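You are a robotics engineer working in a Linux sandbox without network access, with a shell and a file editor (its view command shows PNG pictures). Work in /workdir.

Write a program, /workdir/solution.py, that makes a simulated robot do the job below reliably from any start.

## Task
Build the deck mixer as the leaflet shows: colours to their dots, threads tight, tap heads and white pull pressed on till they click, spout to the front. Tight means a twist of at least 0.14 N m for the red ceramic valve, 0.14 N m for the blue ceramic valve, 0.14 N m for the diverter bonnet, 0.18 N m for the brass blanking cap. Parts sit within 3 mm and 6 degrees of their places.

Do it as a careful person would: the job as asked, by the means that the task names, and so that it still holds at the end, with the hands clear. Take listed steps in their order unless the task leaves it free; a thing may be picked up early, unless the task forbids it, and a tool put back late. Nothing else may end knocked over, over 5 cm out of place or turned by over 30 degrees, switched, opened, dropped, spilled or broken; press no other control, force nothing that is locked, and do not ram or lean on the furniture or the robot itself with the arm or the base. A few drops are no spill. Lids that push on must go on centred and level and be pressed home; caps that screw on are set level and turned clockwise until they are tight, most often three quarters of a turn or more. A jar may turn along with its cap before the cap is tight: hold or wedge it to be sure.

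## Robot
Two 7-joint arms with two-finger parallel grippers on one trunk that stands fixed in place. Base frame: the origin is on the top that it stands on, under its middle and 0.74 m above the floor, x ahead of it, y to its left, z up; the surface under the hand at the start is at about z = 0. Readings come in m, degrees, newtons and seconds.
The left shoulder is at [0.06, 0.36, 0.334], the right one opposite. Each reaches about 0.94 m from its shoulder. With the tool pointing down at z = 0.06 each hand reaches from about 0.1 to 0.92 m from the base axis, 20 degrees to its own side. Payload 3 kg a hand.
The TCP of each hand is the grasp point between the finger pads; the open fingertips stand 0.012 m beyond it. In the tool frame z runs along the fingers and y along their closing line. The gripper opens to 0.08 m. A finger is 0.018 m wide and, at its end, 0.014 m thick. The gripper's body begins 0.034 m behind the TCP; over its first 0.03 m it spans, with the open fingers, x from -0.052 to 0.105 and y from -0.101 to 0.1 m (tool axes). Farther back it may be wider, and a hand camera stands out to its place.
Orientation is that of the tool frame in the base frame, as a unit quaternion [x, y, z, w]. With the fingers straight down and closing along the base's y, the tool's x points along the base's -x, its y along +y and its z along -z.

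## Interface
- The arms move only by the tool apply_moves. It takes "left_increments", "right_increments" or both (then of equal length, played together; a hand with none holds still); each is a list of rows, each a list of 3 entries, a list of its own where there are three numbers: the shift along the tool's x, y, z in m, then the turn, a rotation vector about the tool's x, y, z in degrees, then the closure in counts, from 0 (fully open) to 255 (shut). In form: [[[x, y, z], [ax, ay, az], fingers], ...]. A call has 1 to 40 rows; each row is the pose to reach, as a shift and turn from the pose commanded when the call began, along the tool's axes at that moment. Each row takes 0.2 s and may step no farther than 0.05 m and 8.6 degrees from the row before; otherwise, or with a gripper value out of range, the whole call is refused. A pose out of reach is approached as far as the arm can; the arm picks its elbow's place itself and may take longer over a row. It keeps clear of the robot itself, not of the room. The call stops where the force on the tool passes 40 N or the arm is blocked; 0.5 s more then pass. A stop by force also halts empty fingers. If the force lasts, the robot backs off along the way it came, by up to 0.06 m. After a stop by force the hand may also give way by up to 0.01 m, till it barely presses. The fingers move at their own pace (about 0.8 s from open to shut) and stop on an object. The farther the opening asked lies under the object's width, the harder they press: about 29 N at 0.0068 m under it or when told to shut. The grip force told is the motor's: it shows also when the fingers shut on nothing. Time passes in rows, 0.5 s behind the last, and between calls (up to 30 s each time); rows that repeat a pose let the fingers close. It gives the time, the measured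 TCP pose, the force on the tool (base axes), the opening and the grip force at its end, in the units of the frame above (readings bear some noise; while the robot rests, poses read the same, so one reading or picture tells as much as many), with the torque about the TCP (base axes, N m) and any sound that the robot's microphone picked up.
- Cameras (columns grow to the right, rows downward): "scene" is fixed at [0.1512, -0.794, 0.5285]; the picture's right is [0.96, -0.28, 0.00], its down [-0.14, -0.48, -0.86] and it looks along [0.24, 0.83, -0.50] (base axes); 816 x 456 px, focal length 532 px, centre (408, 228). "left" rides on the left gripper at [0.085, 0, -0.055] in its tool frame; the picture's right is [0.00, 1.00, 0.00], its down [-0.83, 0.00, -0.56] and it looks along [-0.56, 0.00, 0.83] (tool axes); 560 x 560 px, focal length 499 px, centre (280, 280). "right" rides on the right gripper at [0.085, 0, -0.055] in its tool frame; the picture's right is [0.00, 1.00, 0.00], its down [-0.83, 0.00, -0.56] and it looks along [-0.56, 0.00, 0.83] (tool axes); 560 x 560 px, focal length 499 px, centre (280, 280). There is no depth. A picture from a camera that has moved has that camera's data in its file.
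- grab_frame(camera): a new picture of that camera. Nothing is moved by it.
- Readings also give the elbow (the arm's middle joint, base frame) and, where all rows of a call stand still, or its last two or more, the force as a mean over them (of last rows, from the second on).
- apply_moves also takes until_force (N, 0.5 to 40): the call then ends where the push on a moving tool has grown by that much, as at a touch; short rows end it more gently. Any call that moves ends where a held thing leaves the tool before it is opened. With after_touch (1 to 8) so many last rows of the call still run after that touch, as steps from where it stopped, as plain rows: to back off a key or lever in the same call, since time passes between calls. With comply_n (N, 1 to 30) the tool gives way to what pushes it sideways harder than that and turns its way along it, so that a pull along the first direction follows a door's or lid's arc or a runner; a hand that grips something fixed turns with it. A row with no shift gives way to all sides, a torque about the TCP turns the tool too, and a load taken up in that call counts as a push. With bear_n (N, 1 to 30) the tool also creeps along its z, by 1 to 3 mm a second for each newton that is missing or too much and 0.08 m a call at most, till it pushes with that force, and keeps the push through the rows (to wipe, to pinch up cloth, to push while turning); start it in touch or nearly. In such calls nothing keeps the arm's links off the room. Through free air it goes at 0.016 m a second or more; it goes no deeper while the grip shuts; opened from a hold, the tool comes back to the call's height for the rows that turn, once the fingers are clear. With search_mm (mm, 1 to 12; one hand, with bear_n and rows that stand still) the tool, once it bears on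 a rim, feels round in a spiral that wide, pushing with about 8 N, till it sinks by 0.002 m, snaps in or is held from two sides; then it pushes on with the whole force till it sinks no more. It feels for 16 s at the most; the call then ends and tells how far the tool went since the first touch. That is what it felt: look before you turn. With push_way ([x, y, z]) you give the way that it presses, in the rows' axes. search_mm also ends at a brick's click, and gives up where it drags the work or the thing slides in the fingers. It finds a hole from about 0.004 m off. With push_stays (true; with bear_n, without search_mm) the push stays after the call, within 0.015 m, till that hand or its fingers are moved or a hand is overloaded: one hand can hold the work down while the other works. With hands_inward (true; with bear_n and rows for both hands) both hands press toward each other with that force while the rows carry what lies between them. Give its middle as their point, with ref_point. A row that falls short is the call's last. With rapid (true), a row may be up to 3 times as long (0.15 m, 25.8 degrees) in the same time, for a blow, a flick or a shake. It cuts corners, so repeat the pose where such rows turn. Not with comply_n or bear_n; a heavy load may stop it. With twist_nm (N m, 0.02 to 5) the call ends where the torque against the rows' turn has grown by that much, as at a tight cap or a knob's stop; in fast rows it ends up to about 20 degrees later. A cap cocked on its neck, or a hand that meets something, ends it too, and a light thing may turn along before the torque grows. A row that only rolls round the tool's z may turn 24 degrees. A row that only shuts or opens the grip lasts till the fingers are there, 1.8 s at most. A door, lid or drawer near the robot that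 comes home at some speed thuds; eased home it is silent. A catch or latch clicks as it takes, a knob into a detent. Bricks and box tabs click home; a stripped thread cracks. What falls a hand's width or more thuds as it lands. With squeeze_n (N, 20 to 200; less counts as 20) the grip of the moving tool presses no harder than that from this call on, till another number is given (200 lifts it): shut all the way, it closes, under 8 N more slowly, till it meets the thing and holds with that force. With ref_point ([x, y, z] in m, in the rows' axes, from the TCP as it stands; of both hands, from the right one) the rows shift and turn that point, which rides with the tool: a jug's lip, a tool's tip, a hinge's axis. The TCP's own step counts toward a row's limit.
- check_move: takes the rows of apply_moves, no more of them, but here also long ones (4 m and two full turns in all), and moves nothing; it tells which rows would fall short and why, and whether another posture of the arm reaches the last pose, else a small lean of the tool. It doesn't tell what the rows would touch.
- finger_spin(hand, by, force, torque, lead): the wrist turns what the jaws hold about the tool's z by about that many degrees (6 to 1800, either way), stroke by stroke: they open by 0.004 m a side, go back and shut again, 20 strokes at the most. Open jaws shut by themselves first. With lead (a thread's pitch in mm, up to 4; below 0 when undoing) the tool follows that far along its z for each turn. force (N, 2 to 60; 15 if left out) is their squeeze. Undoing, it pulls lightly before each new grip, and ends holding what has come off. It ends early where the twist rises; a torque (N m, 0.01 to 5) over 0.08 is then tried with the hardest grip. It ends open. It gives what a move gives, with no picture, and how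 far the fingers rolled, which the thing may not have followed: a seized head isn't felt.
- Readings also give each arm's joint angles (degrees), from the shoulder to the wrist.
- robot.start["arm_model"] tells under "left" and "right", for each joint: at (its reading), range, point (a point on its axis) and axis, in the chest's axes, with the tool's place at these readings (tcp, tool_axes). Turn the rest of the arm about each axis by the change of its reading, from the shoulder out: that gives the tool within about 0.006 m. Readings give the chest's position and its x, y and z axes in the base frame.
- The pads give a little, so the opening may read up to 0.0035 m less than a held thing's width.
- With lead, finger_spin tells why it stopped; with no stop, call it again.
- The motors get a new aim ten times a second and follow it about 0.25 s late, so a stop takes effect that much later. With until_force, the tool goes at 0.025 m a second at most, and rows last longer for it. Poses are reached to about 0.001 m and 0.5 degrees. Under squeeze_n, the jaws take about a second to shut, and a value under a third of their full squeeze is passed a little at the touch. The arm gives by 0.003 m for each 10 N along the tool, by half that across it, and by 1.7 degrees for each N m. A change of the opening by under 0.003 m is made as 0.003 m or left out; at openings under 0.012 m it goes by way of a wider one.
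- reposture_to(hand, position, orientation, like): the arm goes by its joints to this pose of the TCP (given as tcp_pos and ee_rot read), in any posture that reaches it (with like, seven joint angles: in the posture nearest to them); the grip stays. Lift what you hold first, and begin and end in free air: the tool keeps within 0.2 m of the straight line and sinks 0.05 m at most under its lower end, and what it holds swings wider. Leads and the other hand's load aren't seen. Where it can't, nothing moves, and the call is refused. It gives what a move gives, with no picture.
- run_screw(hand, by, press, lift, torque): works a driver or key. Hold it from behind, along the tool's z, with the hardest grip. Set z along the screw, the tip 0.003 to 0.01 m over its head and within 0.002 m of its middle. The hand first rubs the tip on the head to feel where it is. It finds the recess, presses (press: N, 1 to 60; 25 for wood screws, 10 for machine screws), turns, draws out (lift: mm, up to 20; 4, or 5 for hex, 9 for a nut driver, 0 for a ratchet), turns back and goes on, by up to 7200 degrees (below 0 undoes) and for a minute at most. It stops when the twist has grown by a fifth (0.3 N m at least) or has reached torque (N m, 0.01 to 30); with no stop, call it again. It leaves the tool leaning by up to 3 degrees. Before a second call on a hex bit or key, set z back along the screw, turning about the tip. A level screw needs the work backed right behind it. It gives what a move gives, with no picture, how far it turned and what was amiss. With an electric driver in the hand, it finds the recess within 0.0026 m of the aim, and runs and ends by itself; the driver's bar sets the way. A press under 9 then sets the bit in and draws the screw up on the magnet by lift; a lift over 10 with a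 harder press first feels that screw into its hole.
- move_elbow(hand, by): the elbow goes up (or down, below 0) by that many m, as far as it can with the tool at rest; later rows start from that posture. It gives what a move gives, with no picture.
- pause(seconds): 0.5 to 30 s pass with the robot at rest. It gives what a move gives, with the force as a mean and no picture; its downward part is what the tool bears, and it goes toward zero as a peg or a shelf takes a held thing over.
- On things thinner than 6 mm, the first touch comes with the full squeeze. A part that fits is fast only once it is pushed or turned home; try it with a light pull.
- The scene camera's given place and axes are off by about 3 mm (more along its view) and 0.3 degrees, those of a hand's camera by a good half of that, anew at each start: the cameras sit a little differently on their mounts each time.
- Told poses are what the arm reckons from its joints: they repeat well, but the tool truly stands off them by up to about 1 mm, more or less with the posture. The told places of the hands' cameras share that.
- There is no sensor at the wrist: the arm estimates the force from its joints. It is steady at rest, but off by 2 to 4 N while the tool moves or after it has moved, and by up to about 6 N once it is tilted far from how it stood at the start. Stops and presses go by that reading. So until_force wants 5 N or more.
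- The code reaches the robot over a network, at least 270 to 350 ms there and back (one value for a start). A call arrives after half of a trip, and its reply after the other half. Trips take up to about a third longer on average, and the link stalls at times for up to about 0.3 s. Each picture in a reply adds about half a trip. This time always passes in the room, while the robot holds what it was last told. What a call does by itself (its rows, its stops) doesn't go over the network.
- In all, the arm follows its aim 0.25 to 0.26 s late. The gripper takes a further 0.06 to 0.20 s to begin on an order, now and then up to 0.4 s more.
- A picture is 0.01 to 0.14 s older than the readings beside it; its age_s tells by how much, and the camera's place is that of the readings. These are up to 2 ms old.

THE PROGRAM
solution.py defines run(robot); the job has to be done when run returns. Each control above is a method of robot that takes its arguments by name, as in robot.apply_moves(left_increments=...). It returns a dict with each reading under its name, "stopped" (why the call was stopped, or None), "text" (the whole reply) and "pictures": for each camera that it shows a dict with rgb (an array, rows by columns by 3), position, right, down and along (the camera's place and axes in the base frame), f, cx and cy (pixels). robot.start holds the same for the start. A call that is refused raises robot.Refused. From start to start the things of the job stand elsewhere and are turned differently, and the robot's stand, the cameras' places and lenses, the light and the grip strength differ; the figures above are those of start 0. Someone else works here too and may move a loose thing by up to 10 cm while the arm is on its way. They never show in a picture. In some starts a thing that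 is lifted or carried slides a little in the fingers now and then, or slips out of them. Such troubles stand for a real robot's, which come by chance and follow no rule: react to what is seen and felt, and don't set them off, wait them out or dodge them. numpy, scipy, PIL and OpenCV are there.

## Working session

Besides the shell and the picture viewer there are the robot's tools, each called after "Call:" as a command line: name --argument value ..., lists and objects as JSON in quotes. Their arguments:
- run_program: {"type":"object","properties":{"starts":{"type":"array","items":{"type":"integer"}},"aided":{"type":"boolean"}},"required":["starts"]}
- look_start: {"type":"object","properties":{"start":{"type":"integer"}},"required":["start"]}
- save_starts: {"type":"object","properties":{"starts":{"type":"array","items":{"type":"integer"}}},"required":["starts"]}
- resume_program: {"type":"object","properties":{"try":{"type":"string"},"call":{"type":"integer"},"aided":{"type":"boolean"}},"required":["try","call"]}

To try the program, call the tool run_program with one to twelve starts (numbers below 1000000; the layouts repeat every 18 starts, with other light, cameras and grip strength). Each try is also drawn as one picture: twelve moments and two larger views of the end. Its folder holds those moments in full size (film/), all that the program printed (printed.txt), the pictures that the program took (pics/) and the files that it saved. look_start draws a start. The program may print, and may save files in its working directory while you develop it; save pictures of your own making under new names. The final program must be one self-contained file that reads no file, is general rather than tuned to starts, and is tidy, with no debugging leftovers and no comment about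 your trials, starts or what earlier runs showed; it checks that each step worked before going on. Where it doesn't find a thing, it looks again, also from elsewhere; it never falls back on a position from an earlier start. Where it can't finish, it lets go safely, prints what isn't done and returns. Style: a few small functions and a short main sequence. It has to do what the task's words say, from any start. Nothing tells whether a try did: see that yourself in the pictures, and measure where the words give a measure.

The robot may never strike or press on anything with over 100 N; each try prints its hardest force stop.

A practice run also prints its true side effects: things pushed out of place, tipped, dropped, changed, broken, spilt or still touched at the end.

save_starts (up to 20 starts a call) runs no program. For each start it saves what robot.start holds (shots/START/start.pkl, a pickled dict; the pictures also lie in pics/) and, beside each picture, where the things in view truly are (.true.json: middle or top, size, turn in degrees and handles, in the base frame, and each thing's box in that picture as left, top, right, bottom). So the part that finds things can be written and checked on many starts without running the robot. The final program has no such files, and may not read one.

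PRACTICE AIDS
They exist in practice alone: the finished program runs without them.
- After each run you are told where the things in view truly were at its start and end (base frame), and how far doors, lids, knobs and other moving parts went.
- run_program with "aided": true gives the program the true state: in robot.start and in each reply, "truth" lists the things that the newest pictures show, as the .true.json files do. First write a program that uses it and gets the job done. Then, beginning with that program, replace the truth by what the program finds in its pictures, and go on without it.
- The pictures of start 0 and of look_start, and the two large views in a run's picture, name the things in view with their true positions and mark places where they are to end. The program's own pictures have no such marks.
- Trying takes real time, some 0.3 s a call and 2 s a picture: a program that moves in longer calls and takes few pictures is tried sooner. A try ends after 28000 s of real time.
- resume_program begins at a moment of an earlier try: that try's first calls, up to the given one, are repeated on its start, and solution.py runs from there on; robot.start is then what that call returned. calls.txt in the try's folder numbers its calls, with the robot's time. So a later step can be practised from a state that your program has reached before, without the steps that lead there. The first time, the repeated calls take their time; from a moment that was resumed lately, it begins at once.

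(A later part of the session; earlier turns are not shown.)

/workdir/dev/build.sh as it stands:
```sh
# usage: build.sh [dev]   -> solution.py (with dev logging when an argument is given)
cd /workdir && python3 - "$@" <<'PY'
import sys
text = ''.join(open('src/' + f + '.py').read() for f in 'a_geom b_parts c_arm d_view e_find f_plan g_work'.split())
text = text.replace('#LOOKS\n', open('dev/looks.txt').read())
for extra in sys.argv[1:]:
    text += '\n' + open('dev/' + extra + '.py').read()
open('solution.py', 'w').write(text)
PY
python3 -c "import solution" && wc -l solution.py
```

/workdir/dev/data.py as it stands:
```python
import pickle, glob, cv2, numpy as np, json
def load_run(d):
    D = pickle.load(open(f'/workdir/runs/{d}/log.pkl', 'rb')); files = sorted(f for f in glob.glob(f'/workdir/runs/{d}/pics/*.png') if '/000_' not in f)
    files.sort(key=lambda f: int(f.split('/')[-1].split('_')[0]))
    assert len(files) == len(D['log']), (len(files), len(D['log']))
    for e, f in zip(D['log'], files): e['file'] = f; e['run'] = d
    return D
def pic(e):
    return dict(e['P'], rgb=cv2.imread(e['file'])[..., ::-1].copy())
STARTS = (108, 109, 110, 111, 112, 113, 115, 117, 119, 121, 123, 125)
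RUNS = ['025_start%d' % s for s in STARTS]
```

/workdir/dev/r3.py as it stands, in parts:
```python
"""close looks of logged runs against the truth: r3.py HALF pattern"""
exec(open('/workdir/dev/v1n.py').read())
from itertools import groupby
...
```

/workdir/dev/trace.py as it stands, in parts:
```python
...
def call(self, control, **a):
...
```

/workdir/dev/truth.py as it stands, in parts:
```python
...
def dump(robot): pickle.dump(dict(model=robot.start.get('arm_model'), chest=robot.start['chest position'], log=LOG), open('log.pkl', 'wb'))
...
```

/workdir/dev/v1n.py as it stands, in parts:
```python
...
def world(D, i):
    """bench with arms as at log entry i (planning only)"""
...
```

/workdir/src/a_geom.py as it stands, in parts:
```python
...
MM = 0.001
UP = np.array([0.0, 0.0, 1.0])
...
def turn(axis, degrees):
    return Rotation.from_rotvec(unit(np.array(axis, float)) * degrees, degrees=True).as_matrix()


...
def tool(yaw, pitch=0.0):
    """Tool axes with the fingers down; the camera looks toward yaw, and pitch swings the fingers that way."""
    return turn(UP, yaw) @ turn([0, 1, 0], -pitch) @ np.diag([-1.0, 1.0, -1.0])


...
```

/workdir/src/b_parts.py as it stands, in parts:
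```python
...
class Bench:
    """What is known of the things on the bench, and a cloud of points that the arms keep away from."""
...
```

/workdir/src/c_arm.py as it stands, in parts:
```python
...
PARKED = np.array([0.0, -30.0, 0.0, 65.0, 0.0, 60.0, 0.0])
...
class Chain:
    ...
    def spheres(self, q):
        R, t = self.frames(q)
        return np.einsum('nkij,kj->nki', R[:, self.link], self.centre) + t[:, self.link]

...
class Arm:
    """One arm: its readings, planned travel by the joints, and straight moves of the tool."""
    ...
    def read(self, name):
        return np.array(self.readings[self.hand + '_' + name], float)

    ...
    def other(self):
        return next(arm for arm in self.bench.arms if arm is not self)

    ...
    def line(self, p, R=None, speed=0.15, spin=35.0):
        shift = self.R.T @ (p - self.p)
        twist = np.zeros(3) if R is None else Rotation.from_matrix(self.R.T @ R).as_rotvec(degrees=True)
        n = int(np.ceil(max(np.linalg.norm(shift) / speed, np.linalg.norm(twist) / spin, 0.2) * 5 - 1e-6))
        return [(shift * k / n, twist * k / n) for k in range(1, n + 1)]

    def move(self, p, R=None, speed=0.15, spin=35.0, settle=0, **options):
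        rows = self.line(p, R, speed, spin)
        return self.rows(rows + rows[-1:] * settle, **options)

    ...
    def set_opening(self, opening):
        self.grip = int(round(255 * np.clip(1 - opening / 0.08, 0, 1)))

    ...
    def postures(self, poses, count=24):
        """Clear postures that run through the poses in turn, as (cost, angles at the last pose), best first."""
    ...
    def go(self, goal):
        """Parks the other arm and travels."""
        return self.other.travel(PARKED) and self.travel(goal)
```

```bash
cd /workdir; grep -v REFUSED runs/032_start142/trace.txt | grep -vE "^\s+met |^       <" | sed -n '12,110p' | cut -c1-230
```

```text
        reach -> None cpu 5.7
        reach -> None cpu 7.2
      !! take TROUBLE no arm has a clear way to the black seat seal
    !! fetch TROUBLE no arm has a clear way to the black seat seal
  !! place TROUBLE no arm has a clear way to the black seat seal
  free_hands t244
  take_stock black seat seal@(0, 100) t249
    reach -> <c2 left p [300.1 -94.4  69.5] yaw -15 lean 0> [ 64.  14.  -2. 135.   2.  31.  46.] cpu 0.3
    inspect left black seat seal@(0, 100) t256
          pic 16 t256 [('green parts board', [345.0, -195.0, 15.0], [0.0, 0.03], -90.0, 0), ('chrome mixer body', [317.0, -195.0, 34.0], [0.006, 0.061], -90.0, 0)]
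      on_site 1 views black seat seal@(0, 100) t256
        relocate_body -> True body [ 300.7854 -195.2433    1.1774] yaw 0.20 met 0.81 cpu 0.2
        colour_share -> 0.4292 met 0.40 cpu 0.1
        colour_share -> 0.3934 met 0.45 cpu 0.0
        colour_share -> 0.4274 met 0.44 cpu 0.0
          pic 17 t259 [('green parts board', [345.0, -195.0, 15.0], [0.0, 0.03], -90.0, 0), ('chrome mixer body', [317.0, -195.0, 34.0], [0.006, 0.061], -90.0, 0)]
          pic 18 t263 [('red tap head', [330.0, 90.0, 19.0], [0.006, 0.032], -90.0, 0), ('chrome mixer body', [317.0, -195.0, 34.0], [0.006, 0.061], -90.0, 0)]
      on_site 3 views black seat seal@(0, 100) t266
        relocate_body -> True body [ 300.8152 -195.2917    0.9653] yaw 0.13 met 0.78 cpu 0.7
        colour_share -> 0.3925 met 0.38 cpu 0.1
        colour_share -> 0.3977 met 0.39 cpu 0.0
        colour_share -> 0.3832 met 0.39 cpu 0.0
        colour_share -> 0.3896 met 0.41 cpu 0.0
    survey t266
       mat [ 346.237  -195.0092    0.    ] yaw -0.12
       body [ 301.1938 -195.1219    0.    ] yaw -0.02
       leaflet [ 517.0311 -192.8534    0.    ] yaw -2.79
       cameras [array([-0.8843, -1.0411,  1.7467]), array([-0.4255, -0.8422,  0.4017])]
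  place black seat seal@(0, 100) t326
    fetch black seat seal@(0, 100) t326
      fitting_costs -> {'left': 1.0, 'right': 51.1381} cpu 1.2
      take <black seat seal foot [  88.3 -126.5    0. ] mid [  88.3 -126.5    5. ] tilt 0.0 hd 0> {'left': 1.0, 'right': 51.1381} t326
        reach -> None cpu 4.3
        reach -> None cpu 9.0
      !! take TROUBLE no arm has a clear way to the black seat seal
    !! fetch TROUBLE no arm has a clear way to the black seat seal
  !! place TROUBLE no arm has a clear way to the black seat seal
  free_hands t496
  take_stock black seat seal@(0, 100) t500
    reach -> <c2 left p [301.2 -95.1  69.5] yaw -15 lean 0> [ 57.  14.   5. 134.  -3.  32.  49.] cpu 0.4
    inspect left black seat seal@(0, 100) t507
          pic 35 t507 [('green parts board', [345.0, -195.0, 15.0], [0.0, 0.03], -90.0, 0), ('chrome mixer body', [317.0, -195.0, 34.0], [0.006, 0.061], -90.0, 0)]
      on_site 1 views black seat seal@(0, 100) t507
        relocate_body -> True body [ 300.6662 -195.1143    1.2215] yaw 0.19 met 0.81 cpu 0.2
        colour_share -> 0.3201 met 0.49 cpu 0.1
        colour_share -> 0.3633 met 0.50 cpu 0.0
        colour_share -> 0.3444 met 0.40 cpu 0.0
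          pic 36 t510 [('green parts board', [345.0, -195.0, 15.0], [0.0, 0.03], -90.0, 0), ('chrome mixer body', [317.0, -195.0, 34.0], [0.006, 0.061], -90.0, 0)]
          pic 37 t514 [('red tap head', [330.0, 90.0, 19.0], [0.006, 0.032], -90.0, 0), ('chrome mixer body', [317.0, -195.0, 34.0], [0.006, 0.061], -90.0, 0)]
      on_site 3 views black seat seal@(0, 100) t517
        relocate_body -> True body [ 300.5643 -195.1179    1.1324] yaw 0.17 met 0.78 cpu 0.7
        colour_share -> 0.3766 met 0.38 cpu 0.1
        colour_share -> 0.3743 met 0.36 cpu 0.0
        colour_share -> 0.3752 met 0.39 cpu 0.0
        colour_share -> 0.3716 met 0.42 cpu 0.0
    survey t517
       mat [ 346.1573 -194.9555    0.    ] yaw -0.14
       body [ 300.3947 -194.633     0.    ] yaw -0.01
       leaflet [ 516.8127 -193.3057    0.    ] yaw -2.87
       cameras [array([-1.0206, -1.2454,  1.8579]), array([-0.2875, -0.854 ,  0.3266])]
  place black seat seal@(0, 100) t576
    fetch black seat seal@(0, 100) t576
      fitting_costs -> {'left': 1.0, 'right': 53.1276} cpu 1.2
      take <black seat seal foot [  88.8 -126.4    0. ] mid [  88.8 -126.4    5. ] tilt 0.0 hd 0> {'left': 1.0, 'right': 53.1276} t576
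        reach -> <c1 left p [  88.8 -126.4   17. ] yaw 120 lean 0> [  61.   20.   22.  139.  -19.   24. -140.] cpu 1.2
            pic 54 t631 [('black seat seal', [87.0, -126.0, 5.0], [0.0, 0.01], -156.0, 0), ('chrome mixer body', [317.0, -195.0, 34.0], [0.006, 0.061], -90.0, 0)]
        seen_closely -> <black seat seal foot [  86.8 -123.9    0. ] mid [  86.8 -123.9    5. ] tilt 0.0 hd 0> cpu 0.2
              t636 l apply {'until_force': 10} [  86.8 -124.2   20.8] yaw 120.0 F [-2.2  0.4  1.5] Tz -0.1 w 0.0357 g 0.0  
              t638 l apply {'until_force': 10} [  86.3 -123.7   17.2] yaw 120.0 F [-2.4  1.4  2.9] Tz -0.09 w 0.0357 g 0.0  
        close_in -> 0.0006 cpu 0.0
            t640 l apply {'squeeze_n': 30} [  86.4 -123.7   17.2] yaw 120.0 F [-2.4  1.5  3.1] Tz -0.1 w 0.0212 g 26.8  
            pic 55 t642 [('black seat seal', [87.0, -126.0, 65.0], [0.06, 0.07], -156.0, 0), ('chrome mixer body', [317.0, -195.0, 34.0], [0.006, 0.061], -90.0, 0)]
        check_grip left t642
          in_fingers -> <black seat seal foot [ 0.5 -0.5 17. ] mid [ 0.6 -0.5 12. ] tilt 179.8 hd -0> cpu 0.1
      take -> left cpu 1.6
    fetch -> left cpu 2.8
    insert left black seat seal@(0, 100) t642
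      reach -> <c0 left p [301.  -94.1  69.5] yaw -0 lean 0> [ 66.  14.  -4. 135.   2.  32.  60.] cpu 0.3
          pic 56 t652 [('black seat seal', [298.0, -94.0, 117.0], [0.112, 0.123], 84.0, 0), ('chrome mixer body', [317.0, -195.0, 34.0], [0.006, 0.061], -90.0, 0)]
      check_grip left t652
        in_fingers -> <black seat seal foot [ 1.7 -0.1 17.2] mid [ 1.7 -0.1 12.2] tilt 179.8 hd -0> cpu 0.1
      check_body left t652
            pic 57 t652 [('black seat seal', [298.0, -94.0, 117.0], [0.112, 0.123], 84.0, 0), ('chrome mixer body', [317.0, -195.0, 34.0], [0.006, 0.061], -90.0, 0)]
        relocate_body -> True body [ 300.8863 -195.2532    0.9971] yaw 0.20 met 0.82 cpu 0.2
          t658 l apply {'until_force': 12} [301.8 -94.7  76.1] yaw 0.2 F [-1.   1.2  1.9] Tz -0.13 w 0.0212 g 26.3  
          t661 l apply {'until_force': 8} [303.  -95.6  64.3] yaw -0.3 F [-1.   1.   0.9] Tz 0.03 w 0.0212 g 27.0 stopped in row 8 (left hand): the force on the tool changed by as much as was asked; the commanded pose now li 
    inspect left black seat seal@(0, 100) t665
          pic 58 t665 [('black seat seal', [301.0, -95.0, 41.0], [0.036, 0.046], 84.0, 0), ('chrome mixer body', [317.0, -195.0, 34.0], [0.006, 0.061], -90.0, 0)]
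      on_site 1 views black seat seal@(0, 100) t665
        relocate_body -> True body [ 300.7501 -195.3659    1.1663] yaw 0.24 met 0.79 cpu 0.2
        colour_share -> 0.8571 met 0.68 cpu 0.1
        colour_share -> 0.8629 met 0.68 cpu 0.0
        colour_share -> 0.6515 met 0.41 cpu 0.0
        colour_share -> 0.6904 met 0.42 cpu 0.0
      on_site -> <black seat seal foot [ 0.1 99.5 36. ] mid [ 0.1 99.5 41. ] tilt 0.2 hd 36> cpu 0.4
    inspect -> <black seat seal foot [ 0.1 99.5 36. ] mid [ 0.1 99.5 41. ] tilt 0.2 hd 36> cpu 0.4
  drive_home black seat seal@(0, 100) t665
carry_out -> True cpu 176.7
carry_out 1 black seat seal@(0, -100) t665
```

```bash
cd /workdir; cat dev/p1.py; ls runs | grep -E "^0(2[0-9]|3[01])" | cut -c1-3 | uniq -c | tr '\n' ' '; for d in runs/030* runs/031*; do echo == $d; head -c 1500 $d/printed.txt; done; grep -l "another posture" runs/*/printed.txt runs/*/trace.txt 2>/dev/null | head
```

```text
def run(robot):
    bench, readings = Bench(), dict(robot.start)
    bench.arms = L, Rt = [Arm(robot, hand, readings, bench) for hand in ('left', 'right')]
    for arm in bench.arms:
        high = arm.p * [1, 1, 0] + UP * 0.36
        arm.way_out = [(high, arm.R), (np.minimum(high, [0.46, 1, 1]), arm.R)]
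    out, rnd = [], np.random.default_rng(0)
    base = np.array([0.06, 0.36, 0])
    for arm, yaw0, opening in ((Rt, 0, 0.04), (Rt, 150, 0.04), (Rt, 60, 0.07), (L, 0, 0.04), (L, 170, 0.04)):
        ps = arm.postures([(np.array([0.33, 0.3, 0.3]), tool(yaw0))])
        if not ps or not arm.go(ps[0][1]): print('no posture'); continue
        arm.set_opening(opening); arm.stay(4)
        for k in range(90):
            bearing = rnd.choice([0, 0, -30, -60, -90, 30, 60]); yaw = yaw0 + rnd.uniform(-50, 50) * (k % 3 > 0); lean = rnd.choice([0, 20, 35, 48, 60, 80]); z = rnd.choice([0.02, 0.02, 0.02, 0.06, 0.12])
            R = turn(UP, bearing) @ turn([0, 1, 0], lean) @ tool(yaw - bearing * (k % 2)); d = turn(UP, bearing)[:, 0]
            poses = [(base + d * 0.3 + UP * 0.2, R), (base + d * 0.3 + UP * z, R), (base + d * 0.02 + UP * z, R)]
            rows = [[s.tolist(), t.tolist(), arm.grip] for s, t in (arm.line(*pose)[-1] for pose in poses)]
            try: text = robot.check_move(**{arm.hand + '_increments': rows})['text']
            except robot.Refused as r: text = 'refused %s' % r
            out.append(dict(hand=arm.hand, R=R, z=z, bearing=bearing, yaw=yaw, lean=lean, opening=opening, text=text, q=arm.q, poses=poses))
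    pickle.dump(out, open('probe.pkl', 'wb'))
    pickle.dump(dict(model=robot.start.get('arm_model'), chest=robot.start['chest position'], log=LOG), open('log.pkl', 'wb'))
      1 020       1 021       1 022       2 023       6 024      12 025       1 026       4 027       4 028      12 029       1 030       1 031 == runs/030_start132
0 0 0 0.025 0.04 right hand would fall short: row 2 (row 2: the arm would meet the robot's body; short by 0.191 m and 0.0 degrees; no clear posture reaches the last pose from here)
0 0 15 0.025 0.04 right hand would fall short: row 2 (row 2: the arm would meet the robot's body; short by 0.17 m and 0.0 degrees; no clear posture reaches the last pose from here)
no posture
0 0 30 0.025 0.04 None
no posture
0 0 45 0.025 0.04 None
no posture
0 0 30 0.025 0.08 None
no posture
0 45 30 0.025 0.05 None
no posture
0 90 30 0.025 0.04 None
no posture
0 90 45 0.025 0.08 None
no posture
0 135 30 0.025 0.04 None
no posture
0 180 30 0.025 0.04 None
0 180 0 0.025 0.04 right hand would fall short: row 2 (row 2: the arm would meet the other arm; short by 0.135 m and 0.0 degrees; no clear posture reaches the last pose from here)
0 0 0 0.1 0.04 right hand would fall short: row 2 (row 2: the arm would meet the other arm; short by 0.18 m and 0.0 degrees; no clear posture reaches the last pose from here)
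no posture
0 0 45 0.1 0.04 None
-45 0 0 0.025 0.04 right hand would fall short: row 2 (row 2: the arm would meet the robot's body; short by 0.194 m and 0.0 degrees; no clear posture reaches the last pose from here)
-45 0 40 0.025 0.04 right hand would fall short: row 2 (row 2: the arm would meet the robot's body; short by 0.127 m and 0.0 degrees; no clear posture reaches the last pose from here)
no posture
-90 0 0 0.025 0.04 None
no posture
-90 0 40 0.025 0.04 None
no posture
40 0 30 0.025 0.04 None== runs/031_start132
runs/005_start12/printed.txt
runs/018_start14/printed.txt
```

```bash
cd /workdir; cat dev/v1n.py; cat dev/fake.py; cat dev/dry.sh; cat dev/edit.py
```

```text
"""loader for logs written by dev/trace.py"""
import sys, glob, time; sys.path.insert(0, '/workdir/dev')
text = ''.join(open('/workdir/src/' + f + '.py').read() for f in 'a_geom b_parts c_arm d_view e_find f_plan g_work'.split())
exec(text.replace('#LOOKS\n', open('/workdir/dev/looks.txt').read()))
exec(open('/workdir/dev/truth.py').read().split('def make_arms')[0])
from data import load_run, pic; import vis
np.set_printoptions(precision=2, suppress=True, linewidth=200)
def unpack(x): return x and Part(kind_of(x[0]), x[1], x[2])
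class A:
    def __init__(s, e, cal=None): s.p, s.R, s.opening, s.camera_shift, s.mat_tone, s.held = e['p'], e['R'], e['opening'], (cal or e)['shift'], (cal or e)['mat_tone'], unpack(e['held'])
def view_of(e, cal=None): return View(pic(e), A(e, cal))
def bench_of(e):
    b = Bench(); b.body, b.mat, b.leaflet, b.holder = e['body'], e['mat'], e['leaflet'], e['holder']
    b.loose, b.fitted = [unpack(x) for x in e['loose']], [unpack(x) for x in e['fitted']]; b.update(); return b
def overlay(view, pts, centre=None, half=90, scale=2, gain=1.0, col=(255, 0, 255)):
    px = view.project(pts); c = (px.max(0) + px.min(0)) / 2 if centre is None else centre
    M = np.array([[scale, 0, (half - c[0]) * scale], [0, scale, (half - c[1]) * scale]], float)
    im = cv2.warpAffine(np.clip(255 * (view.rgb / 255) ** gain, 0, 255).astype(np.uint8), M, (int(2 * half * scale),) * 2, flags=cv2.INTER_CUBIC)
    for u, v in px @ M[:, :2].T + M[:, 2]: cv2.circle(im, (int(u * 16), int(v * 16)), 10, col, -1, cv2.LINE_AA, 4)
    return im
def runs(pattern): return [d.split('/')[-1] for d in sorted(glob.glob('/workdir/runs/' + pattern))]
def sweeps(D):
    """(views, the entry that follows) for each sweep"""
    log, i = D['log'], 0
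    while i < len(log):
        if 'sweep' in log[i]['tag'] and i + 16 <= len(log) and all('sweep' in e['tag'] for e in log[i:i + 16]):
            cal = {h: next((e for e in log[i + 16:] if e['hand'] == h and e['mat_tone'] is not None), None) for h in ('left', 'right')}
            yield i, [view_of(e, cal[e['hand']]) for e in log[i:i + 16]]
            i += 16
        else: i += 1
class NoRobot:
    class Refused(Exception): pass
def world(D, i):
    """bench with arms as at log entry i (planning only)"""
    e = D['log'][i]; b = bench_of(e); readings = {'arm_model': D['model'], 'chest position': D['chest']}
    b.arms = [Arm(NoRobot(), h, readings, b) for h in ('left', 'right')]
    for a in b.arms:
        q = e['q'][a.hand]; p, R = a.chain.pose(q)
        readings.update({a.hand + '_joint angles': q, a.hand + '_tcp_pos': p[0], a.hand + '_ee_rot': Rotation.from_matrix(R[0]).as_quat(), a.hand + '_width': 0.08})
        if a.hand == e['hand']:
            readings.update({a.hand + '_tcp_pos': e['p'], a.hand + '_ee_rot': Rotation.from_matrix(e['R']).as_quat(), a.hand + '_width': e['opening']}); a.held = unpack(e['held'])
    return b, next(a for a in b.arms if a.hand == e['hand'])
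def sh(x):
    if isinstance(x, Part): return '<%s mid %s tilt %.1f hd %.0f>' % (x.kind.name, (x.middle / MM).round(1), x.tilt, heading(x.axis))
    if isinstance(x, Option): return '<c%.0f %s p %s yaw %.0f lean %.0f back %.3f>' % (x.cost, x.arm.hand, (x.p / MM).round(1), heading(-x.R[:, 0]), angle(x.R[:, 2], -UP), x.back)
    return x
"""kinematic stand-in for dry runs of the planning; perception is replaced by the truth"""
import sys, pickle, numpy as np, time, os
text = ''.join(open('/workdir/src/' + f + '.py').read() for f in 'a_geom b_parts c_arm d_view e_find f_plan g_work'.split())
exec(text.replace('#LOOKS\n', open('/workdir/dev/looks.txt').read()))
exec(open('/workdir/dev/truth.py').read().split('def make_arms')[0])
W = {}
def copy(p): return Part(p.kind, p.foot, p.axes.copy())
def nearest(part, pool): 
    pool = [x for x in pool if x.kind is part.kind]
    return min(pool, key=lambda x: np.linalg.norm(x.middle - part.middle)) if pool else None
def camera_error(view): return np.zeros(3)
def mat_tone(views): return np.zeros(3)
def find_mat(views): return W['f'].b.mat
def find_body(views, bench): return W['f'].b.body
def find_leaflet(views, bench): return W['f'].b.leaflet
def find_parts(views, bench, wanted): return [copy(x) for x in W['f'].b.loose if x.points[:, 2].min() < 0.02]
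def seen_closely(views, bench, part): return copy(nearest(part, W['f'].b.loose))
def relocate_body(views, bench, others=()): STATE['met'] = 1; return True
def in_fingers(view, held): return W['f'].held[view.arm.hand][1] if view.arm.hand in W['f'].held else None
def on_site(views, bench, step):
    x = nearest(Part(step.kind, bench.on_body(step.site, step.rest), np.eye(3)), W['f'].b.loose).seen_from(*bench.body)
    if np.linalg.norm(x.foot[:2] / MM - step.site) < 3:
        return Part(x.kind, np.r_[x.foot[:2], (step.seat if any(f.f_code.co_name == 'drive_home' for f in frames()) else step.rest) * MM], x.axes)
def frames():
    f = sys._getframe()
    while f: yield f; f = f.f_back
exec(open('/workdir/dev/trace.py').read())
class Fake:
    class Refused(Exception): pass
    def __init__(s, k):
        s.start = pickle.load(open(f'/workdir/shots/{k}/start.pkl', 'rb'))
        s.chain = {h: Chain(s.start['arm_model'][h], np.array(s.start['chest position'])) for h in ('left', 'right')}
        s.q = {h: np.array(s.start[h + '_joint angles'], float) for h in s.chain}; s.w = {h: 0.08 for h in s.chain}; s.held = {}; s.clock = 0
        T = pickle.load(open('/workdir/dev/full.pkl', 'rb')).get(k if k != 17 else -1) or pickle.load(open(f'/workdir/dev/t{k}.pkl', 'rb')); s.b = bench_from(T); s.fixed = [t for t in T if 'body' in t['name'] or 'leaflet' in t['name']]
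        for kind in KINDS:
            while sum(p.kind is kind for p in s.b.loose) < kind.count:
                s.b.update(); foot = max(free_spots(s.b), key=lambda x: abs(x[1] - s.b.body[0][1])); s.b.loose.append(Part(kind, foot, np.eye(3)))
        s.start.update(s.reply()); s.twists = 0
    def pose(s, h): p, R = s.chain[h].pose(s.q[h]); return p[0], R[0]
    def reply(s, stopped=None, text='', tz=0):
        d = dict(stopped=stopped, text=text, clock=s.clock)
        for h in s.q:
            p, R = s.pose(h); d.update({h + '_tcp_pos': p, h + '_ee_rot': Rotation.from_matrix(R).as_quat(), h + '_joint angles': s.q[h], h + '_width': s.w[h], h + '_wrist_force': np.zeros(3), h + '_ft_torque': np.array([0, 0, tz]), h + '_gripper_force': 0})
        return d
    def goto(s, h, p, R, seed=None):
        q, ok = s.chain[h].solve(p, R, s.q[h] if seed is None else seed, margin=1)
        if not ok[0]: print('!!! FAKE unreachable', h, p, s.q[h].round(0))
        s.q[h] = q[0]
        if h in s.held: part, rel = s.held[h]; n = rel.carried_by(*s.pose(h)); part.foot, part.axes = n.foot, n.axes
    def apply_moves(s, left_increments=None, right_increments=None, **o):
        h, rows = ('left', left_increments) if left_increments else ('right', right_increments)
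        assert 1 <= len(rows) <= 40
        p0, R0 = s.pose(h); s.clock += 1; last = (np.zeros(3), np.zeros(3))
        for sh, tw, g in rows:
            assert np.linalg.norm(np.array(sh) - last[0]) < 0.05 and np.linalg.norm(np.array(tw) - last[1]) < (8.6 if np.abs(np.r_[sh, tw[:2]]).max() > 1e-9 else 24), (sh, tw, last); last = (sh, tw)
            s.clock += 0.2; s.goto(h, p0 + R0 @ sh, R0 @ Rotation.from_rotvec(tw, degrees=True).as_matrix()); w = 0.08 * (1 - g / 255); p, R = s.pose(h)
            if h in s.held:
                part = s.held[h][0]
                if w > s.w[h]:
                    del s.held[h]; s.w[h] = w
                    if part.points[:, 2].min() < 0.02:
                        m = part.middle; part.axes = np.eye(3) if part.tilt < 25 else turn(UP, heading(part.axis)) @ turn([0, 1, 0], 90)
                        if part.tilt > 25: part.foot = m - part.axis * part.kind.height / 2
                        part.foot[2] += s.b.ground(part.foot) - part.points[:, 2].min()
            else:
                part = min(s.b.loose, key=lambda x: np.linalg.norm(x.points - p, axis=1).min())
                if g == 255 and 'squeeze_n' in o and np.linalg.norm(part.points - p, axis=1).min() < 0.02: s.held[h] = part, part.seen_from(p, R); s.w[h] = part.kind.width or 0.02
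                else: s.w[h] = w
        tight = any(f.f_code.co_name == 'twist_borne' for f in frames()) and rows[0][2] == 255
        return s.reply('the torque grew by the amount asked' if 'twist_nm' in o and np.random.rand() < 0.3 else None, 'heard: snap' if 'bear_n' in o else '', 0.4 * tight)
    def reposture_to(s, hand, position, orientation, like):
        s.clock += 2.2; s.goto(hand, np.array(position), Rotation.from_quat(orientation).as_matrix(), np.array(like)); return s.reply()
    def check_move(s, **a): return dict(text='ok')
    def grab_frame(s, camera):
        p, R = s.pose(camera)
        P = dict(rgb=np.zeros((56, 56, 3), np.uint8), position=p + R @ CAMERA_PLACE, right=R[:, 1], along=R @ CAMERA_ALONG, down=np.cross(R @ CAMERA_ALONG, R[:, 1]), f=499, cx=280, cy=280)
        return dict(s.reply(), pictures={camera: P})
for k in sys.argv[1:]:
    os.makedirs('/tmp/fake/' + k, exist_ok=True); os.chdir('/tmp/fake/' + k); OUT[0] = None; LOG.clear()
    t0 = time.time(); f = W['f'] = Fake(int(k)); print('=== layout', k)
    run(f)
    print('=== done', k, 'clock %.0f cpu %.0f' % (f.clock, time.time() - t0))
cd /workdir; export OMP_NUM_THREADS=1 OPENBLAS_NUM_THREADS=1
timeout 560 python3 -u dev/fake.py $1 > /tmp/f1.txt 2>&1 &
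timeout 560 python3 -u dev/fake.py $2 > /tmp/f2.txt 2>&1; wait
cat /tmp/f1.txt /tmp/f2.txt
def sub(path, old, new):
    path = '/workdir/src/' + path + '.py'
    s = open(path).read(); assert s.count(old) == 1, (path, old[:60], s.count(old))
    open(path, 'w').write(s.replace(old, new))
def func(path, name, new):
    """replace a top-level function"""
    import re
    path = '/workdir/src/' + path + '.py'; s = open(path).read()
    m = re.search(r'^def %s\(.*?(?=^\S|\Z)' % name, s[:], re.S | re.M)
    m = re.compile(r'^def %s\(.*?\n(?=\n\n\S|\Z)' % name, re.S | re.M).search(s); assert m, name
    open(path, 'w').write(s[:m.start()] + new.lstrip('\n') + s[m.end():])
```

```bash
cd /workdir; ls runs/032_start142 runs/032_start142/film | head -40
```

```text
runs/032_start142:
calls.txt
film
film.png
log.pkl
pics
printed.txt
solution.py
trace.txt

runs/032_start142/film:
00_0s.png
01_47s.png
02_158s.png
03_249s.png
04_400s.png
05_642s.png
06_1022s.png
07_1283s.png
08_1580s.png
09_1949s.png
10_2665s.png
11_3011s.png
```

View /workdir/runs/032_start142/film.png

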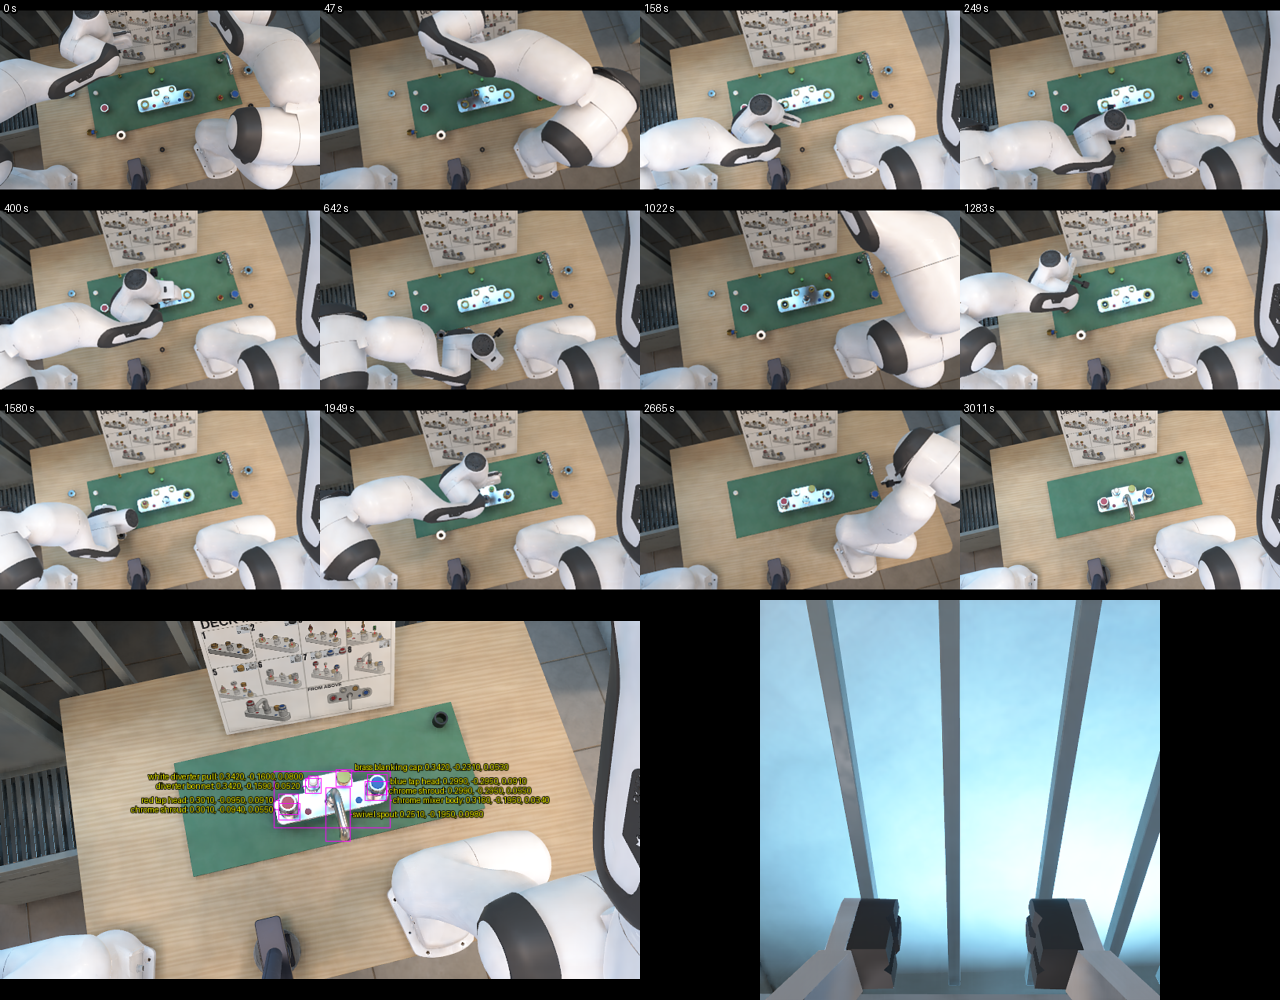

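```bash
cd /workdir; cat > dev/s1.py <<'EOF'
exec(open('/workdir/dev/v1n.py').read())
import re
D = load_run('032_start142'); b, arm = world(D, 20)
L, Rr = b.arms
def report(arm, q, other, tag):
    c = arm.chain; S = c.spheres(np.array(q, float))[0]
    ax = np.hypot(S[:, 0], S[:, 1]) - c.radius
    mv = c.link >= 2
    O = arm.other.chain.spheres(other)[0]
    d = np.linalg.norm(S[:, None] - O, axis=2) - c.radius[:, None] - c.radius
    i, j = np.unravel_index(d.argmin(), d.shape)
    o = np.argsort(np.where(mv, ax, 9))[:3]
    print(tag, q, 'axis', [(int(k), int(c.link[k]), round(ax[k] / MM), round(S[k, 2] / MM)) for k in o], 'other', (int(i), int(j), round(d[i, j] / MM)), (S[i] / MM).round(), (O[j] / MM).round())
for q in ([74,19,11,140,-9,22,-11],[72,19,13,139,-11,23,-145],[89,18,-2,140,2,22,56],[90,12,-3,140,1,28,56],[103,19,-15,139,12,23,-132],[71,13,15,140,-7,28,-113],[81,14,3,142,0,22,-139],[89,1,1,145,-13,41,-100]):
    report(L, q, PARKED, 'NO ')
for q in ([61,20,22,139,-19,24,-140],[99.9,18.3,-21.1,137.4,7.8,19.3,-132.2],[88.9,10.6,-6.8,142,1.9,26.1,50.1],[82,8.9,4.5,138.7,-1.3,32.4,-17.4],[88.7,2.8,-2.3,140.4,4.1,43.5,-69.6],[71.4,15.6,5.5,139.2,2.7,33.6,-7], [73.8,9.8,8.2,144.8,-0.6,22.2,-134.6]):
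    report(L, q, PARKED, 'ok ')
for run in ('032_start174', '032_start148', '032_start156'):
    D = load_run(run)
    for l in open(f'/workdir/runs/{run}/trace.txt'):
        if 'out of reach' in l: print(run, l.strip()[:60], l[l.index('left hand out'):][:330].strip()); break
for q in ([39,51,46,96,-45,53,-78],[45,71,53,64,-42,70,-104]): report(L, q, PARKED, 'edge')
print(L.chain.link, L.chain.radius)
EOF
python3 dev/s1.py
```

```text
NO  [74, 19, 11, 140, -9, 22, -11] axis [(16, 4, -28, 336), (17, 4, -20, 280), (15, 4, -18, 382)] other (19, 2, 64) [  91. -122.  307.] [  60. -295.  334.]
NO  [72, 19, 13, 139, -11, 23, -145] axis [(16, 4, -25, 339), (17, 4, -17, 284), (15, 4, -16, 386)] other (19, 2, 57) [  89. -128.  312.] [  60. -295.  334.]
NO  [89, 18, -2, 140, 2, 22, 56] axis [(15, 4, -35, 386), (16, 4, -21, 340), (14, 4, -17, 442)] other (21, 5, 53) [  53. -185.  142.] [  60. -360.  114.]
NO  [90, 12, -3, 140, 1, 28, 56] axis [(15, 4, -30, 423), (16, 4, -24, 379), (17, 4, -15, 326)] other (22, 2, 38) [  51. -187.  239.] [  60. -295.  334.]
NO  [103, 19, -15, 139, 12, 23, -132] axis [(14, 4, -36, 442), (15, 4, -16, 386), (17, 4, -3, 285)] other (25, 5, 49) [  57. -189.  143.] [  60. -360.  114.]
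NO  [71, 13, 15, 140, -7, 28, -113] axis [(16, 4, -32, 375), (17, 4, -19, 322), (15, 4, -19, 419)] other (26, 2, 40) [  57. -189.  234.] [  60. -295.  334.]
NO  [81, 14, 3, 142, 0, 22, -139] axis [(16, 4, -24, 360), (15, 4, -17, 405), (17, 4, -14, 305)] other (26, 2, 63) [  62. -168.  222.] [  60. -295.  334.]
NO  [89, 1, 1, 145, -13, 41, -100] axis [(17, 4, -52, 368), (16, 4, 3, 415), (18, 4, 3, 376)] other (26, 2, 53) [  34. -153.  269.] [  60. -295.  334.]
ok  [61, 20, 22, 139, -19, 24, -140] axis [(16, 4, -11, 339), (17, 4, -10, 284), (15, 4, 5, 385)] other (19, 2, 61) [  97. -125.  311.] [  60. -295.  334.]
ok  [99.9, 18.3, -21.1, 137.4, 7.8, 19.3, -132.2] axis [(14, 4, 8, 451), (15, 4, 9, 395), (16, 4, 22, 350)] other (26, 2, 57) [ 140. -200.  228.] [  60. -295.  334.]
ok  [88.9, 10.6, -6.8, 142, 1.9, 26.1, 50.1] axis [(16, 4, -15, 380), (15, 4, -11, 424), (17, 4, -3, 327)] other (22, 2, 48) [  93. -175.  243.] [  60. -295.  334.]
ok  [82, 8.9, 4.5, 138.7, -1.3, 32.4, -17.4] axis [(15, 4, -27, 447), (16, 4, -25, 404), (17, 4, -10, 354)] other (20, 2, 51) [  89. -133.  327.] [  60. -295.  334.]
ok  [88.7, 2.8, -2.3, 140.4, 4.1, 43.5, -69.6] axis [(16, 4, -34, 439), (17, 4, -16, 391), (15, 4, -15, 479)] other (26, 2, 41) [ 122. -172.  282.] [  60. -295.  334.]
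ok  [71.4, 15.6, 5.5, 139.2, 2.7, 33.6, -7] axis [(15, 4, 29, 408), (16, 4, 30, 363), (17, 4, 39, 308)] other (19, 2, 98) [ 177. -120.  319.] [  60. -295.  334.]
ok  [73.8, 9.8, 8.2, 144.8, -0.6, 22.2, -134.6] axis [(16, 4, -16, 376), (17, 4, -12, 322), (15, 4, 1, 421)] other (26, 2, 59) [  81. -159.  243.] [  60. -295.  334.]
032_start174 t226 l apply {} [ 203.5 -295.3   88. ] yaw 179.7 F [-2.4 -1. left hand out of reach, approached as far as the arm can: row 2 (row 2: the arm would meet the robot's body; short by 0.004 m and 0.0 degrees)
032_start148 t1800 l apply {'until_force': 10} [ 205.  -365.3   35.3] yaw left hand out of reach, approached as far as the arm can: row 7 (row 7: the arm would meet the robot's body; short by 0.003 m and 0.0 degrees)
032_start156 t234 l apply {} [ 204.7 -296.3   97.5] yaw 179.9 F [-0.5  0. left hand out of reach, approached as far as the arm can: row 1 (row 1: the arm would meet the robot's body; short by 0.006 m and 0.0 degrees)
edge [39, 51, 46, 96, -45, 53, -78] axis [(15, 4, 157, 370), (14, 4, 162, 406), (16, 4, 166, 340)] other (17, 2, 18) [ 155. -194.  303.] [  60. -295.  334.]
edge [45, 71, 53, 64, -42, 70, -104] axis [(10, 2, 158, 428), (14, 4, 215, 366), (11, 2, 224, 352)] other (17, 2, 17) [ 198. -288.  307.] [  60. -295.  334.]
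[0 0 0 0 0 0 0 1 1 1 2 2 3 3 4 4 4 4 4 6 6 6 6 6 6 6 6 6 6 6 6] [0.06 0.06 0.06 0.07 0.06 0.08 0.09 0.06 0.06 0.06 0.06 0.06 0.06 0.06 0.05 0.04 0.04 0.06 0.06 0.05 0.05 0.04 0.04 0.04 0.04 0.04 0.04 0.03 0.03 0.03 0.03]
```

```bash
cd /workdir; cat > dev/p2.py <<'EOF'
def run(robot):
    bench, readings = Bench(), dict(robot.start)
    bench.arms = L, Rt = [Arm(robot, hand, readings, bench) for hand in ('left', 'right')]
    for arm in bench.arms:
        high = arm.p * [1, 1, 0] + UP * 0.36
        arm.way_out = [(high, arm.R), (np.minimum(high, [0.46, 1, 1]), arm.R)]
    out, rnd = [], np.random.default_rng(int(abs(readings['left_tcp_pos'][1]) * 1e5))
    t0 = time.time()
    for arm in (L, Rt):
        side = 1 if arm is L else -1
        t1 = time.time()
        while time.time() - t1 < 480:
            what = rnd.choice(['other', 'centre', 'own'], p=[0.45, 0.35, 0.2])
            target = np.array({'other': [0.06, -0.36 * side, 0], 'centre': [0.0, rnd.uniform(-0.2, 0.2), 0], 'own': [0.06, 0.36 * side, 0]}[what])
            bearing = rnd.uniform(-70, 70) if what != 'centre' else rnd.uniform(-30, 30)
            d = turn(UP, bearing)[:, 0]
            R = tool(rnd.uniform(-180, 180), rnd.choice([0, 0, 0, 15, -15, 30, -30, -45]))
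            z = rnd.choice([0.03, 0.05, 0.09, 0.14])
            start = target + d * 0.27 + UP * max(z, 0.13)
            ps = arm.postures([(start, R)])
            if not ps: continue
            try:
                q = ps[min(rnd.integers(0, 4), len(ps) - 1)][1] if rnd.random() < 0.3 else ps[0][1]
                if not arm.go(q): continue
                arm.set_opening(rnd.choice([0.04, 0.06]))
                arm.rows(arm.line(start + UP * 0.0, R, speed=0.1))
                arm.way_out = [(arm.p, arm.R)]
                mid = target + d * 0.21 + UP * z
                texts = []
                for goal in (mid, target - d * 0.03 + UP * z):
                    rows = [[s.tolist(), t.tolist(), arm.grip] for s, t in arm.line(goal, R, speed=0.06)]
                    rep = arm.call('apply_moves', **{arm.hand + '_increments': rows})
                    lines = [l for l in rep['text'].split('\n') if 'out of reach' in l]
                    if lines or rep['stopped']: break
                out.append(dict(hand=arm.hand, what=str(what), q=arm.q, other=arm.other.q, p=arm.p, R=arm.R, opening=arm.opening, text=' '.join(lines), stopped=rep['stopped'], d=d))
                arm.move(mid + d * 0.02 + UP * 0.03, R, speed=0.1)
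            except Trouble as t:
                print('trouble', t)
    pickle.dump(dict(out=out, model=robot.start.get('arm_model'), chest=robot.start['chest position']), open('probe.pkl', 'wb'))
    print(len(out), time.time() - t0)
EOF
sh dev/build.sh trace p2
```

```text
1885 solution.py
```

Call:
run_program --starts '[142,132,136,137]' --aided true

```text
start 142: the program ran to its end; ended at 1454 s after 643 calls; force stops 3, the hardest at 61 N; side effects: mixer bonnet on the floor; picture: runs/033_start142/film.png
truly, at the start (base frame, m): chrome mixer body middle [0.317, -0.195, 0.034], turned -90.0 degrees; black seat seal middle [0.087, -0.126, 0.005], turned -156.0 degrees; chrome shroud middle [0.192, 0.039, 0.022], turned -76.0 degrees; black seat seal middle [0.187, -0.579, 0.005], turned -58.0 degrees; chrome shroud middle [0.352, -0.611, 0.019], turned -37.0 degrees; diverter piston middle [0.472, -0.007, 0.028], turned 109.0 degrees; green check valve middle [0.404, -0.2, 0.018], turned -95.0 degrees; swivel spout middle [0.391, -0.5, 0.068], turned -90.0 degrees; red ceramic valve middle [0.255, -0.445, 0.029], turned -90.0 degrees; red tap head middle [0.33, 0.09, 0.019], turned -90.0 degrees; blue ceramic valve middle [0.236, 0.167, 0.013], turned -7.0 degrees; blue tap head middle [0.255, -0.515, 0.019], turned -90.0 degrees; diverter bonnet middle [0.44, 0.233, 0.008], turned 145.0 degrees; white diverter pull middle [0.415, 0.12, 0.015], turned -27.0 degrees; brass blanking cap middle [0.463, -0.162, 0.017], turned 17.0 degrees; mixer leaflet middle [0.613, -0.198, 0.133], turned -93.0 degrees
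truly, at the end (base frame, m): chrome mixer body middle [0.319, 0.038, 0.034], turned -84.0 degrees; black seat seal middle [0.087, -0.126, 0.005], turned -156.0 degrees; chrome shroud middle [0.069, -0.026, 0.019], turned -3.0 degrees; chrome shroud middle [0.352, -0.611, 0.019], turned -37.0 degrees; diverter piston middle [0.454, 0.242, 0.028], turned 116.0 degrees; swivel spout middle [0.445, -0.214, 0.069], turned -140.0 degrees; blue ceramic valve middle [0.198, 0.386, 0.013], turned -53.0 degrees; diverter bonnet middle [0.599, 0.433, -0.732], turned -36.0 degrees; white diverter pull middle [0.384, 0.362, 0.015], turned -21.0 degrees; brass blanking cap middle [0.462, 0.086, 0.017], turned 23.0 degrees; green parts board middle [0.348, 0.042, 0.015], turned -84.0 degrees
trouble stopped (right hand): the force on the tool passed its limit at 61 N (the readings are from after the stop); the commanded pose is now the measured one
89 974.0030341148376

start 132: the program ran to its end; ended at 1379 s after 716 calls; force stops 27, the hardest at 102 N; side effects: none; picture: runs/033_start132/film.png
truly, at the start (base frame, m): chrome mixer body middle [0.266, 0.055, 0.034], turned -90.0 degrees; black seat seal middle [0.123, 0.235, 0.005], turned 73.0 degrees; chrome shroud middle [0.201, 0.267, 0.025], turned 179.0 degrees; black seat seal middle [0.205, -0.13, 0.011], turned -90.0 degrees; chrome shroud middle [0.28, -0.145, 0.025], turned -90.0 degrees; diverter piston middle [0.325, 0.223, 0.028], turned -15.0 degrees; swivel spout middle [0.341, -0.25, 0.068], turned -90.0 degrees; red ceramic valve middle [0.205, -0.195, 0.029], turned -90.0 degrees; red tap head middle [0.28, 0.34, 0.019], turned -90.0 degrees; blue ceramic valve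 middle [0.178, 0.359, 0.019], turned -45.0 degrees; blue tap head middle [0.205, -0.265, 0.019], turned -90.0 degrees; diverter bonnet middle [0.461, 0.325, 0.008], turned 75.0 degrees; white diverter pull middle [0.365, 0.36, 0.015], turned -90.0 degrees; brass blanking cap middle [0.409, -0.123, 0.017], turned -27.0 degrees; mixer leaflet middle [0.557, 0.008, 0.133], turned -89.0 degrees
truly, at the end (base frame, m): chrome mixer body middle [0.263, -0.099, 0.034], turned -109.0 degrees; black seat seal middle [0.123, 0.235, 0.005], turned 73.0 degrees; chrome shroud middle [0.127, 0.043, 0.019], turned 164.0 degrees; black seat seal middle [0.201, -0.316, 0.011], turned -110.0 degrees; chrome shroud middle [0.274, -0.291, 0.025], turned -97.0 degrees; red ceramic valve middle [0.216, -0.343, 0.019], turned -18.0 degrees; diverter bonnet middle [0.48, 0.313, 0.008], turned 130.0 degrees; brass blanking cap middle [0.406, -0.344, 0.017], turned -32.0 degrees; green parts board middle [0.307, -0.159, 0.015], turned -96.0 degrees; mixer leaflet middle [0.573, 0.002, 0.133], turned -92.0 degrees
trouble stopped (left hand): the force on the tool passed its limit at 66 N (the readings are from after the stop); the commanded pose is now the measured one
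trouble stopped in row 1 (left hand): the force on the tool passed its limit at 58 N (the readings are from after the stop); the commanded pose is now the measured one
trouble stopped in row 3 (left hand): the force on the tool passed its limit at 45 N (the readings are from after the stop); the commanded pose is now the measured one
trouble stopped (left hand): the force on the tool passed its limit at 45 N (the readings are from after the stop); the commanded pose is now the measured one
trouble stopped in row 3 (left hand): the force on the tool passed its limit at 62 N (the readings are from after the stop); the commanded pose is now the measured one
trouble stopped (left hand): the force on the tool passed its limit at 58 N (the readings are from after the stop); the commanded pose is now the measured one
trouble stopped in row 2 (left hand): the force on the tool passed its limit at 48 N (the readings are from after the stop); the commanded pose is now the measured one
trouble stopped (right hand): the force on the tool passed its limit at 40 N (the readings are from after the stop); the commanded pose is now the measured one
trouble stopped in row 1 (right hand): the force on the tool passed its limit at 40 N (the readings are from after the stop); the commanded pose is now the measured one
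trouble stopped in row 1 (right hand): the force on the tool passed its limit at 61 N (the readings are from after the stop); the commanded pose is now the measured one
82 978.9684176445007

start 136: the program ran to its end; ended at 1475 s after 713 calls; force stops 7, the hardest at 77 N; side effects: none; picture: runs/033_start136/film.png
truly, at the start (base frame, m): chrome mixer body middle [0.317, -0.095, 0.034], turned -90.0 degrees; black seat seal middle [0.287, 0.08, 0.011], turned 139.0 degrees; black seat seal middle [0.227, -0.489, 0.005], turned 85.0 degrees; chrome shroud middle [0.414, -0.508, 0.019], turned 18.0 degrees; diverter piston middle [0.397, -0.011, 0.028], turned 161.0 degrees; green check valve middle [0.412, -0.201, 0.018], turned 79.0 degrees; swivel spout middle [0.391, -0.4, 0.068], turned -90.0 degrees; red ceramic valve middle [0.255, -0.345, 0.029], turned -90.0 degrees; red tap head middle [0.33, 0.19, 0.019], turned -90.0 degrees; blue ceramic valve middle [0.255, 0.155, 0.029], turned -90.0 degrees; blue tap head middle [0.255, -0.415, 0.019], turned -90.0 degrees; diverter bonnet middle [0.407, 0.316, 0.008], turned 164.0 degrees; white diverter pull middle [0.415, 0.21, 0.015], turned -90.0 degrees; brass blanking cap middle [0.447, -0.286, 0.017], turned -53.0 degrees; mixer leaflet middle [0.616, -0.065, 0.133], turned -89.0 degrees; green parts board middle [0.345, -0.095, 0.015], turned -90.0 degrees
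truly, at the end (base frame, m): chrome mixer body middle [0.379, -0.232, 0.034], turned -76.0 degrees; black seat seal middle [0.287, 0.08, 0.011], turned 139.0 degrees; chrome shroud middle [0.235, 0.065, 0.025], turned 60.0 degrees; black seat seal middle [0.227, -0.489, 0.005], turned 85.0 degrees; chrome shroud middle [0.414, -0.508, 0.019], turned 18.0 degrees; swivel spout middle [0.393, -0.408, 0.069], turned -81.0 degrees; red ceramic valve middle [0.342, -0.361, 0.018], turned -98.0 degrees; red tap head middle [0.33, 0.19, 0.019], turned -90.0 degrees; blue ceramic valve middle [0.255, 0.155, 0.029], turned -90.0 degrees; blue tap head middle [0.255, -0.415, 0.019], turned -90.0 degrees; diverter bonnet middle [0.407, 0.316, 0.008], turned 164.0 degrees; brass blanking cap middle [0.447, -0.286, 0.017], turned -53.0 degrees; green parts board middle [0.345, -0.095, 0.015], turned -90.0 degrees; mixer leaflet middle [0.616, -0.065, 0.133], turned -89.0 degrees
truly, parts that move: boot dryer key slides from 0 (shut) to 4 (open) mm: -0 at the start, -0 to -0 on the way, -0 at the end
trouble stopped (left hand): the arm was blocked (arm near the robot's body); the commanded pose is now the measured one
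trouble stopped (right hand): the force on the tool passed its limit at 77 N (the readings are from after the stop); the commanded pose is now the measured one
94 972.2288553714752

start 137: the program ran to its end; ended at 1447 s after 679 calls; force stops 8, the hardest at 80 N; side effects: none; picture: runs/033_start137/film.png
truly, at the start (base frame, m): chrome mixer body middle [0.316, -0.145, 0.034], turned -90.0 degrees; black seat seal middle [0.255, -0.33, 0.011], turned -90.0 degrees; chrome shroud middle [0.33, -0.345, 0.025], turned -90.0 degrees; diverter piston middle [0.382, 0.015, 0.028], turned 20.0 degrees; green check valve middle [0.422, -0.028, 0.018], turned -118.0 degrees; swivel spout middle [0.391, -0.45, 0.068], turned -90.0 degrees; red ceramic valve middle [0.32, -0.524, 0.013], turned 180.0 degrees; red tap head middle [0.33, 0.14, 0.019], turned -90.0 degrees; blue tap head middle [0.255, -0.465, 0.019], turned -90.0 degrees; diverter bonnet middle [0.481, 0.122, 0.014], turned -100.0 degrees; white diverter pull middle [0.415, 0.16, 0.015], turned -90.0 degrees; brass blanking cap middle [0.43, -0.221, 0.017], turned -4.0 degrees; mixer leaflet middle [0.617, -0.1, 0.133], turned -90.0 degrees; green parts board middle [0.345, -0.145, 0.015], turned -90.0 degrees
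truly, at the end (base frame, m): chrome mixer body middle [0.316, -0.145, 0.034], turned -90.0 degrees; black seat seal middle [0.255, -0.33, 0.011], turned -90.0 degrees; chrome shroud middle [0.33, -0.345, 0.025], turned -90.0 degrees; diverter piston middle [0.382, 0.015, 0.028], turned 20.0 degrees; green check valve middle [0.422, -0.028, 0.018], turned -118.0 degrees; swivel spout middle [0.392, -0.457, 0.069], turned -82.0 degrees; red ceramic valve middle [0.32, -0.524, 0.013], turned 180.0 degrees; red tap head middle [0.33, 0.14, 0.019], turned -90.0 degrees; blue ceramic valve middle [0.251, 0.17, 0.019], turned 132.0 degrees; blue tap head middle [0.255, -0.465, 0.019], turned -90.0 degrees; diverter bonnet middle [0.481, 0.122, 0.014], turned -100.0 degrees; white diverter pull middle [0.415, 0.16, 0.015], turned -90.0 degrees; brass blanking cap middle [0.43, -0.221, 0.017], turned -4.0 degrees
truly, parts that move: boot dryer key slides from 0 (shut) to 4 (open) mm: -0 at the start, -0 to -0 on the way, -0 at the end
trouble stopped in row 2 (right hand): the force on the tool passed its limit at 70 N (the readings are from after the stop); the commanded pose is now the measured one
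trouble stopped in row 3 (right hand): the force on the tool passed its limit at 40 N (the readings are from after the stop); the commanded pose is now the measured one
trouble stopped (right hand): the force on the tool passed its limit at 51 N (the readings are from after the stop); the commanded pose is now the measured one
81 965.4392340183258
```

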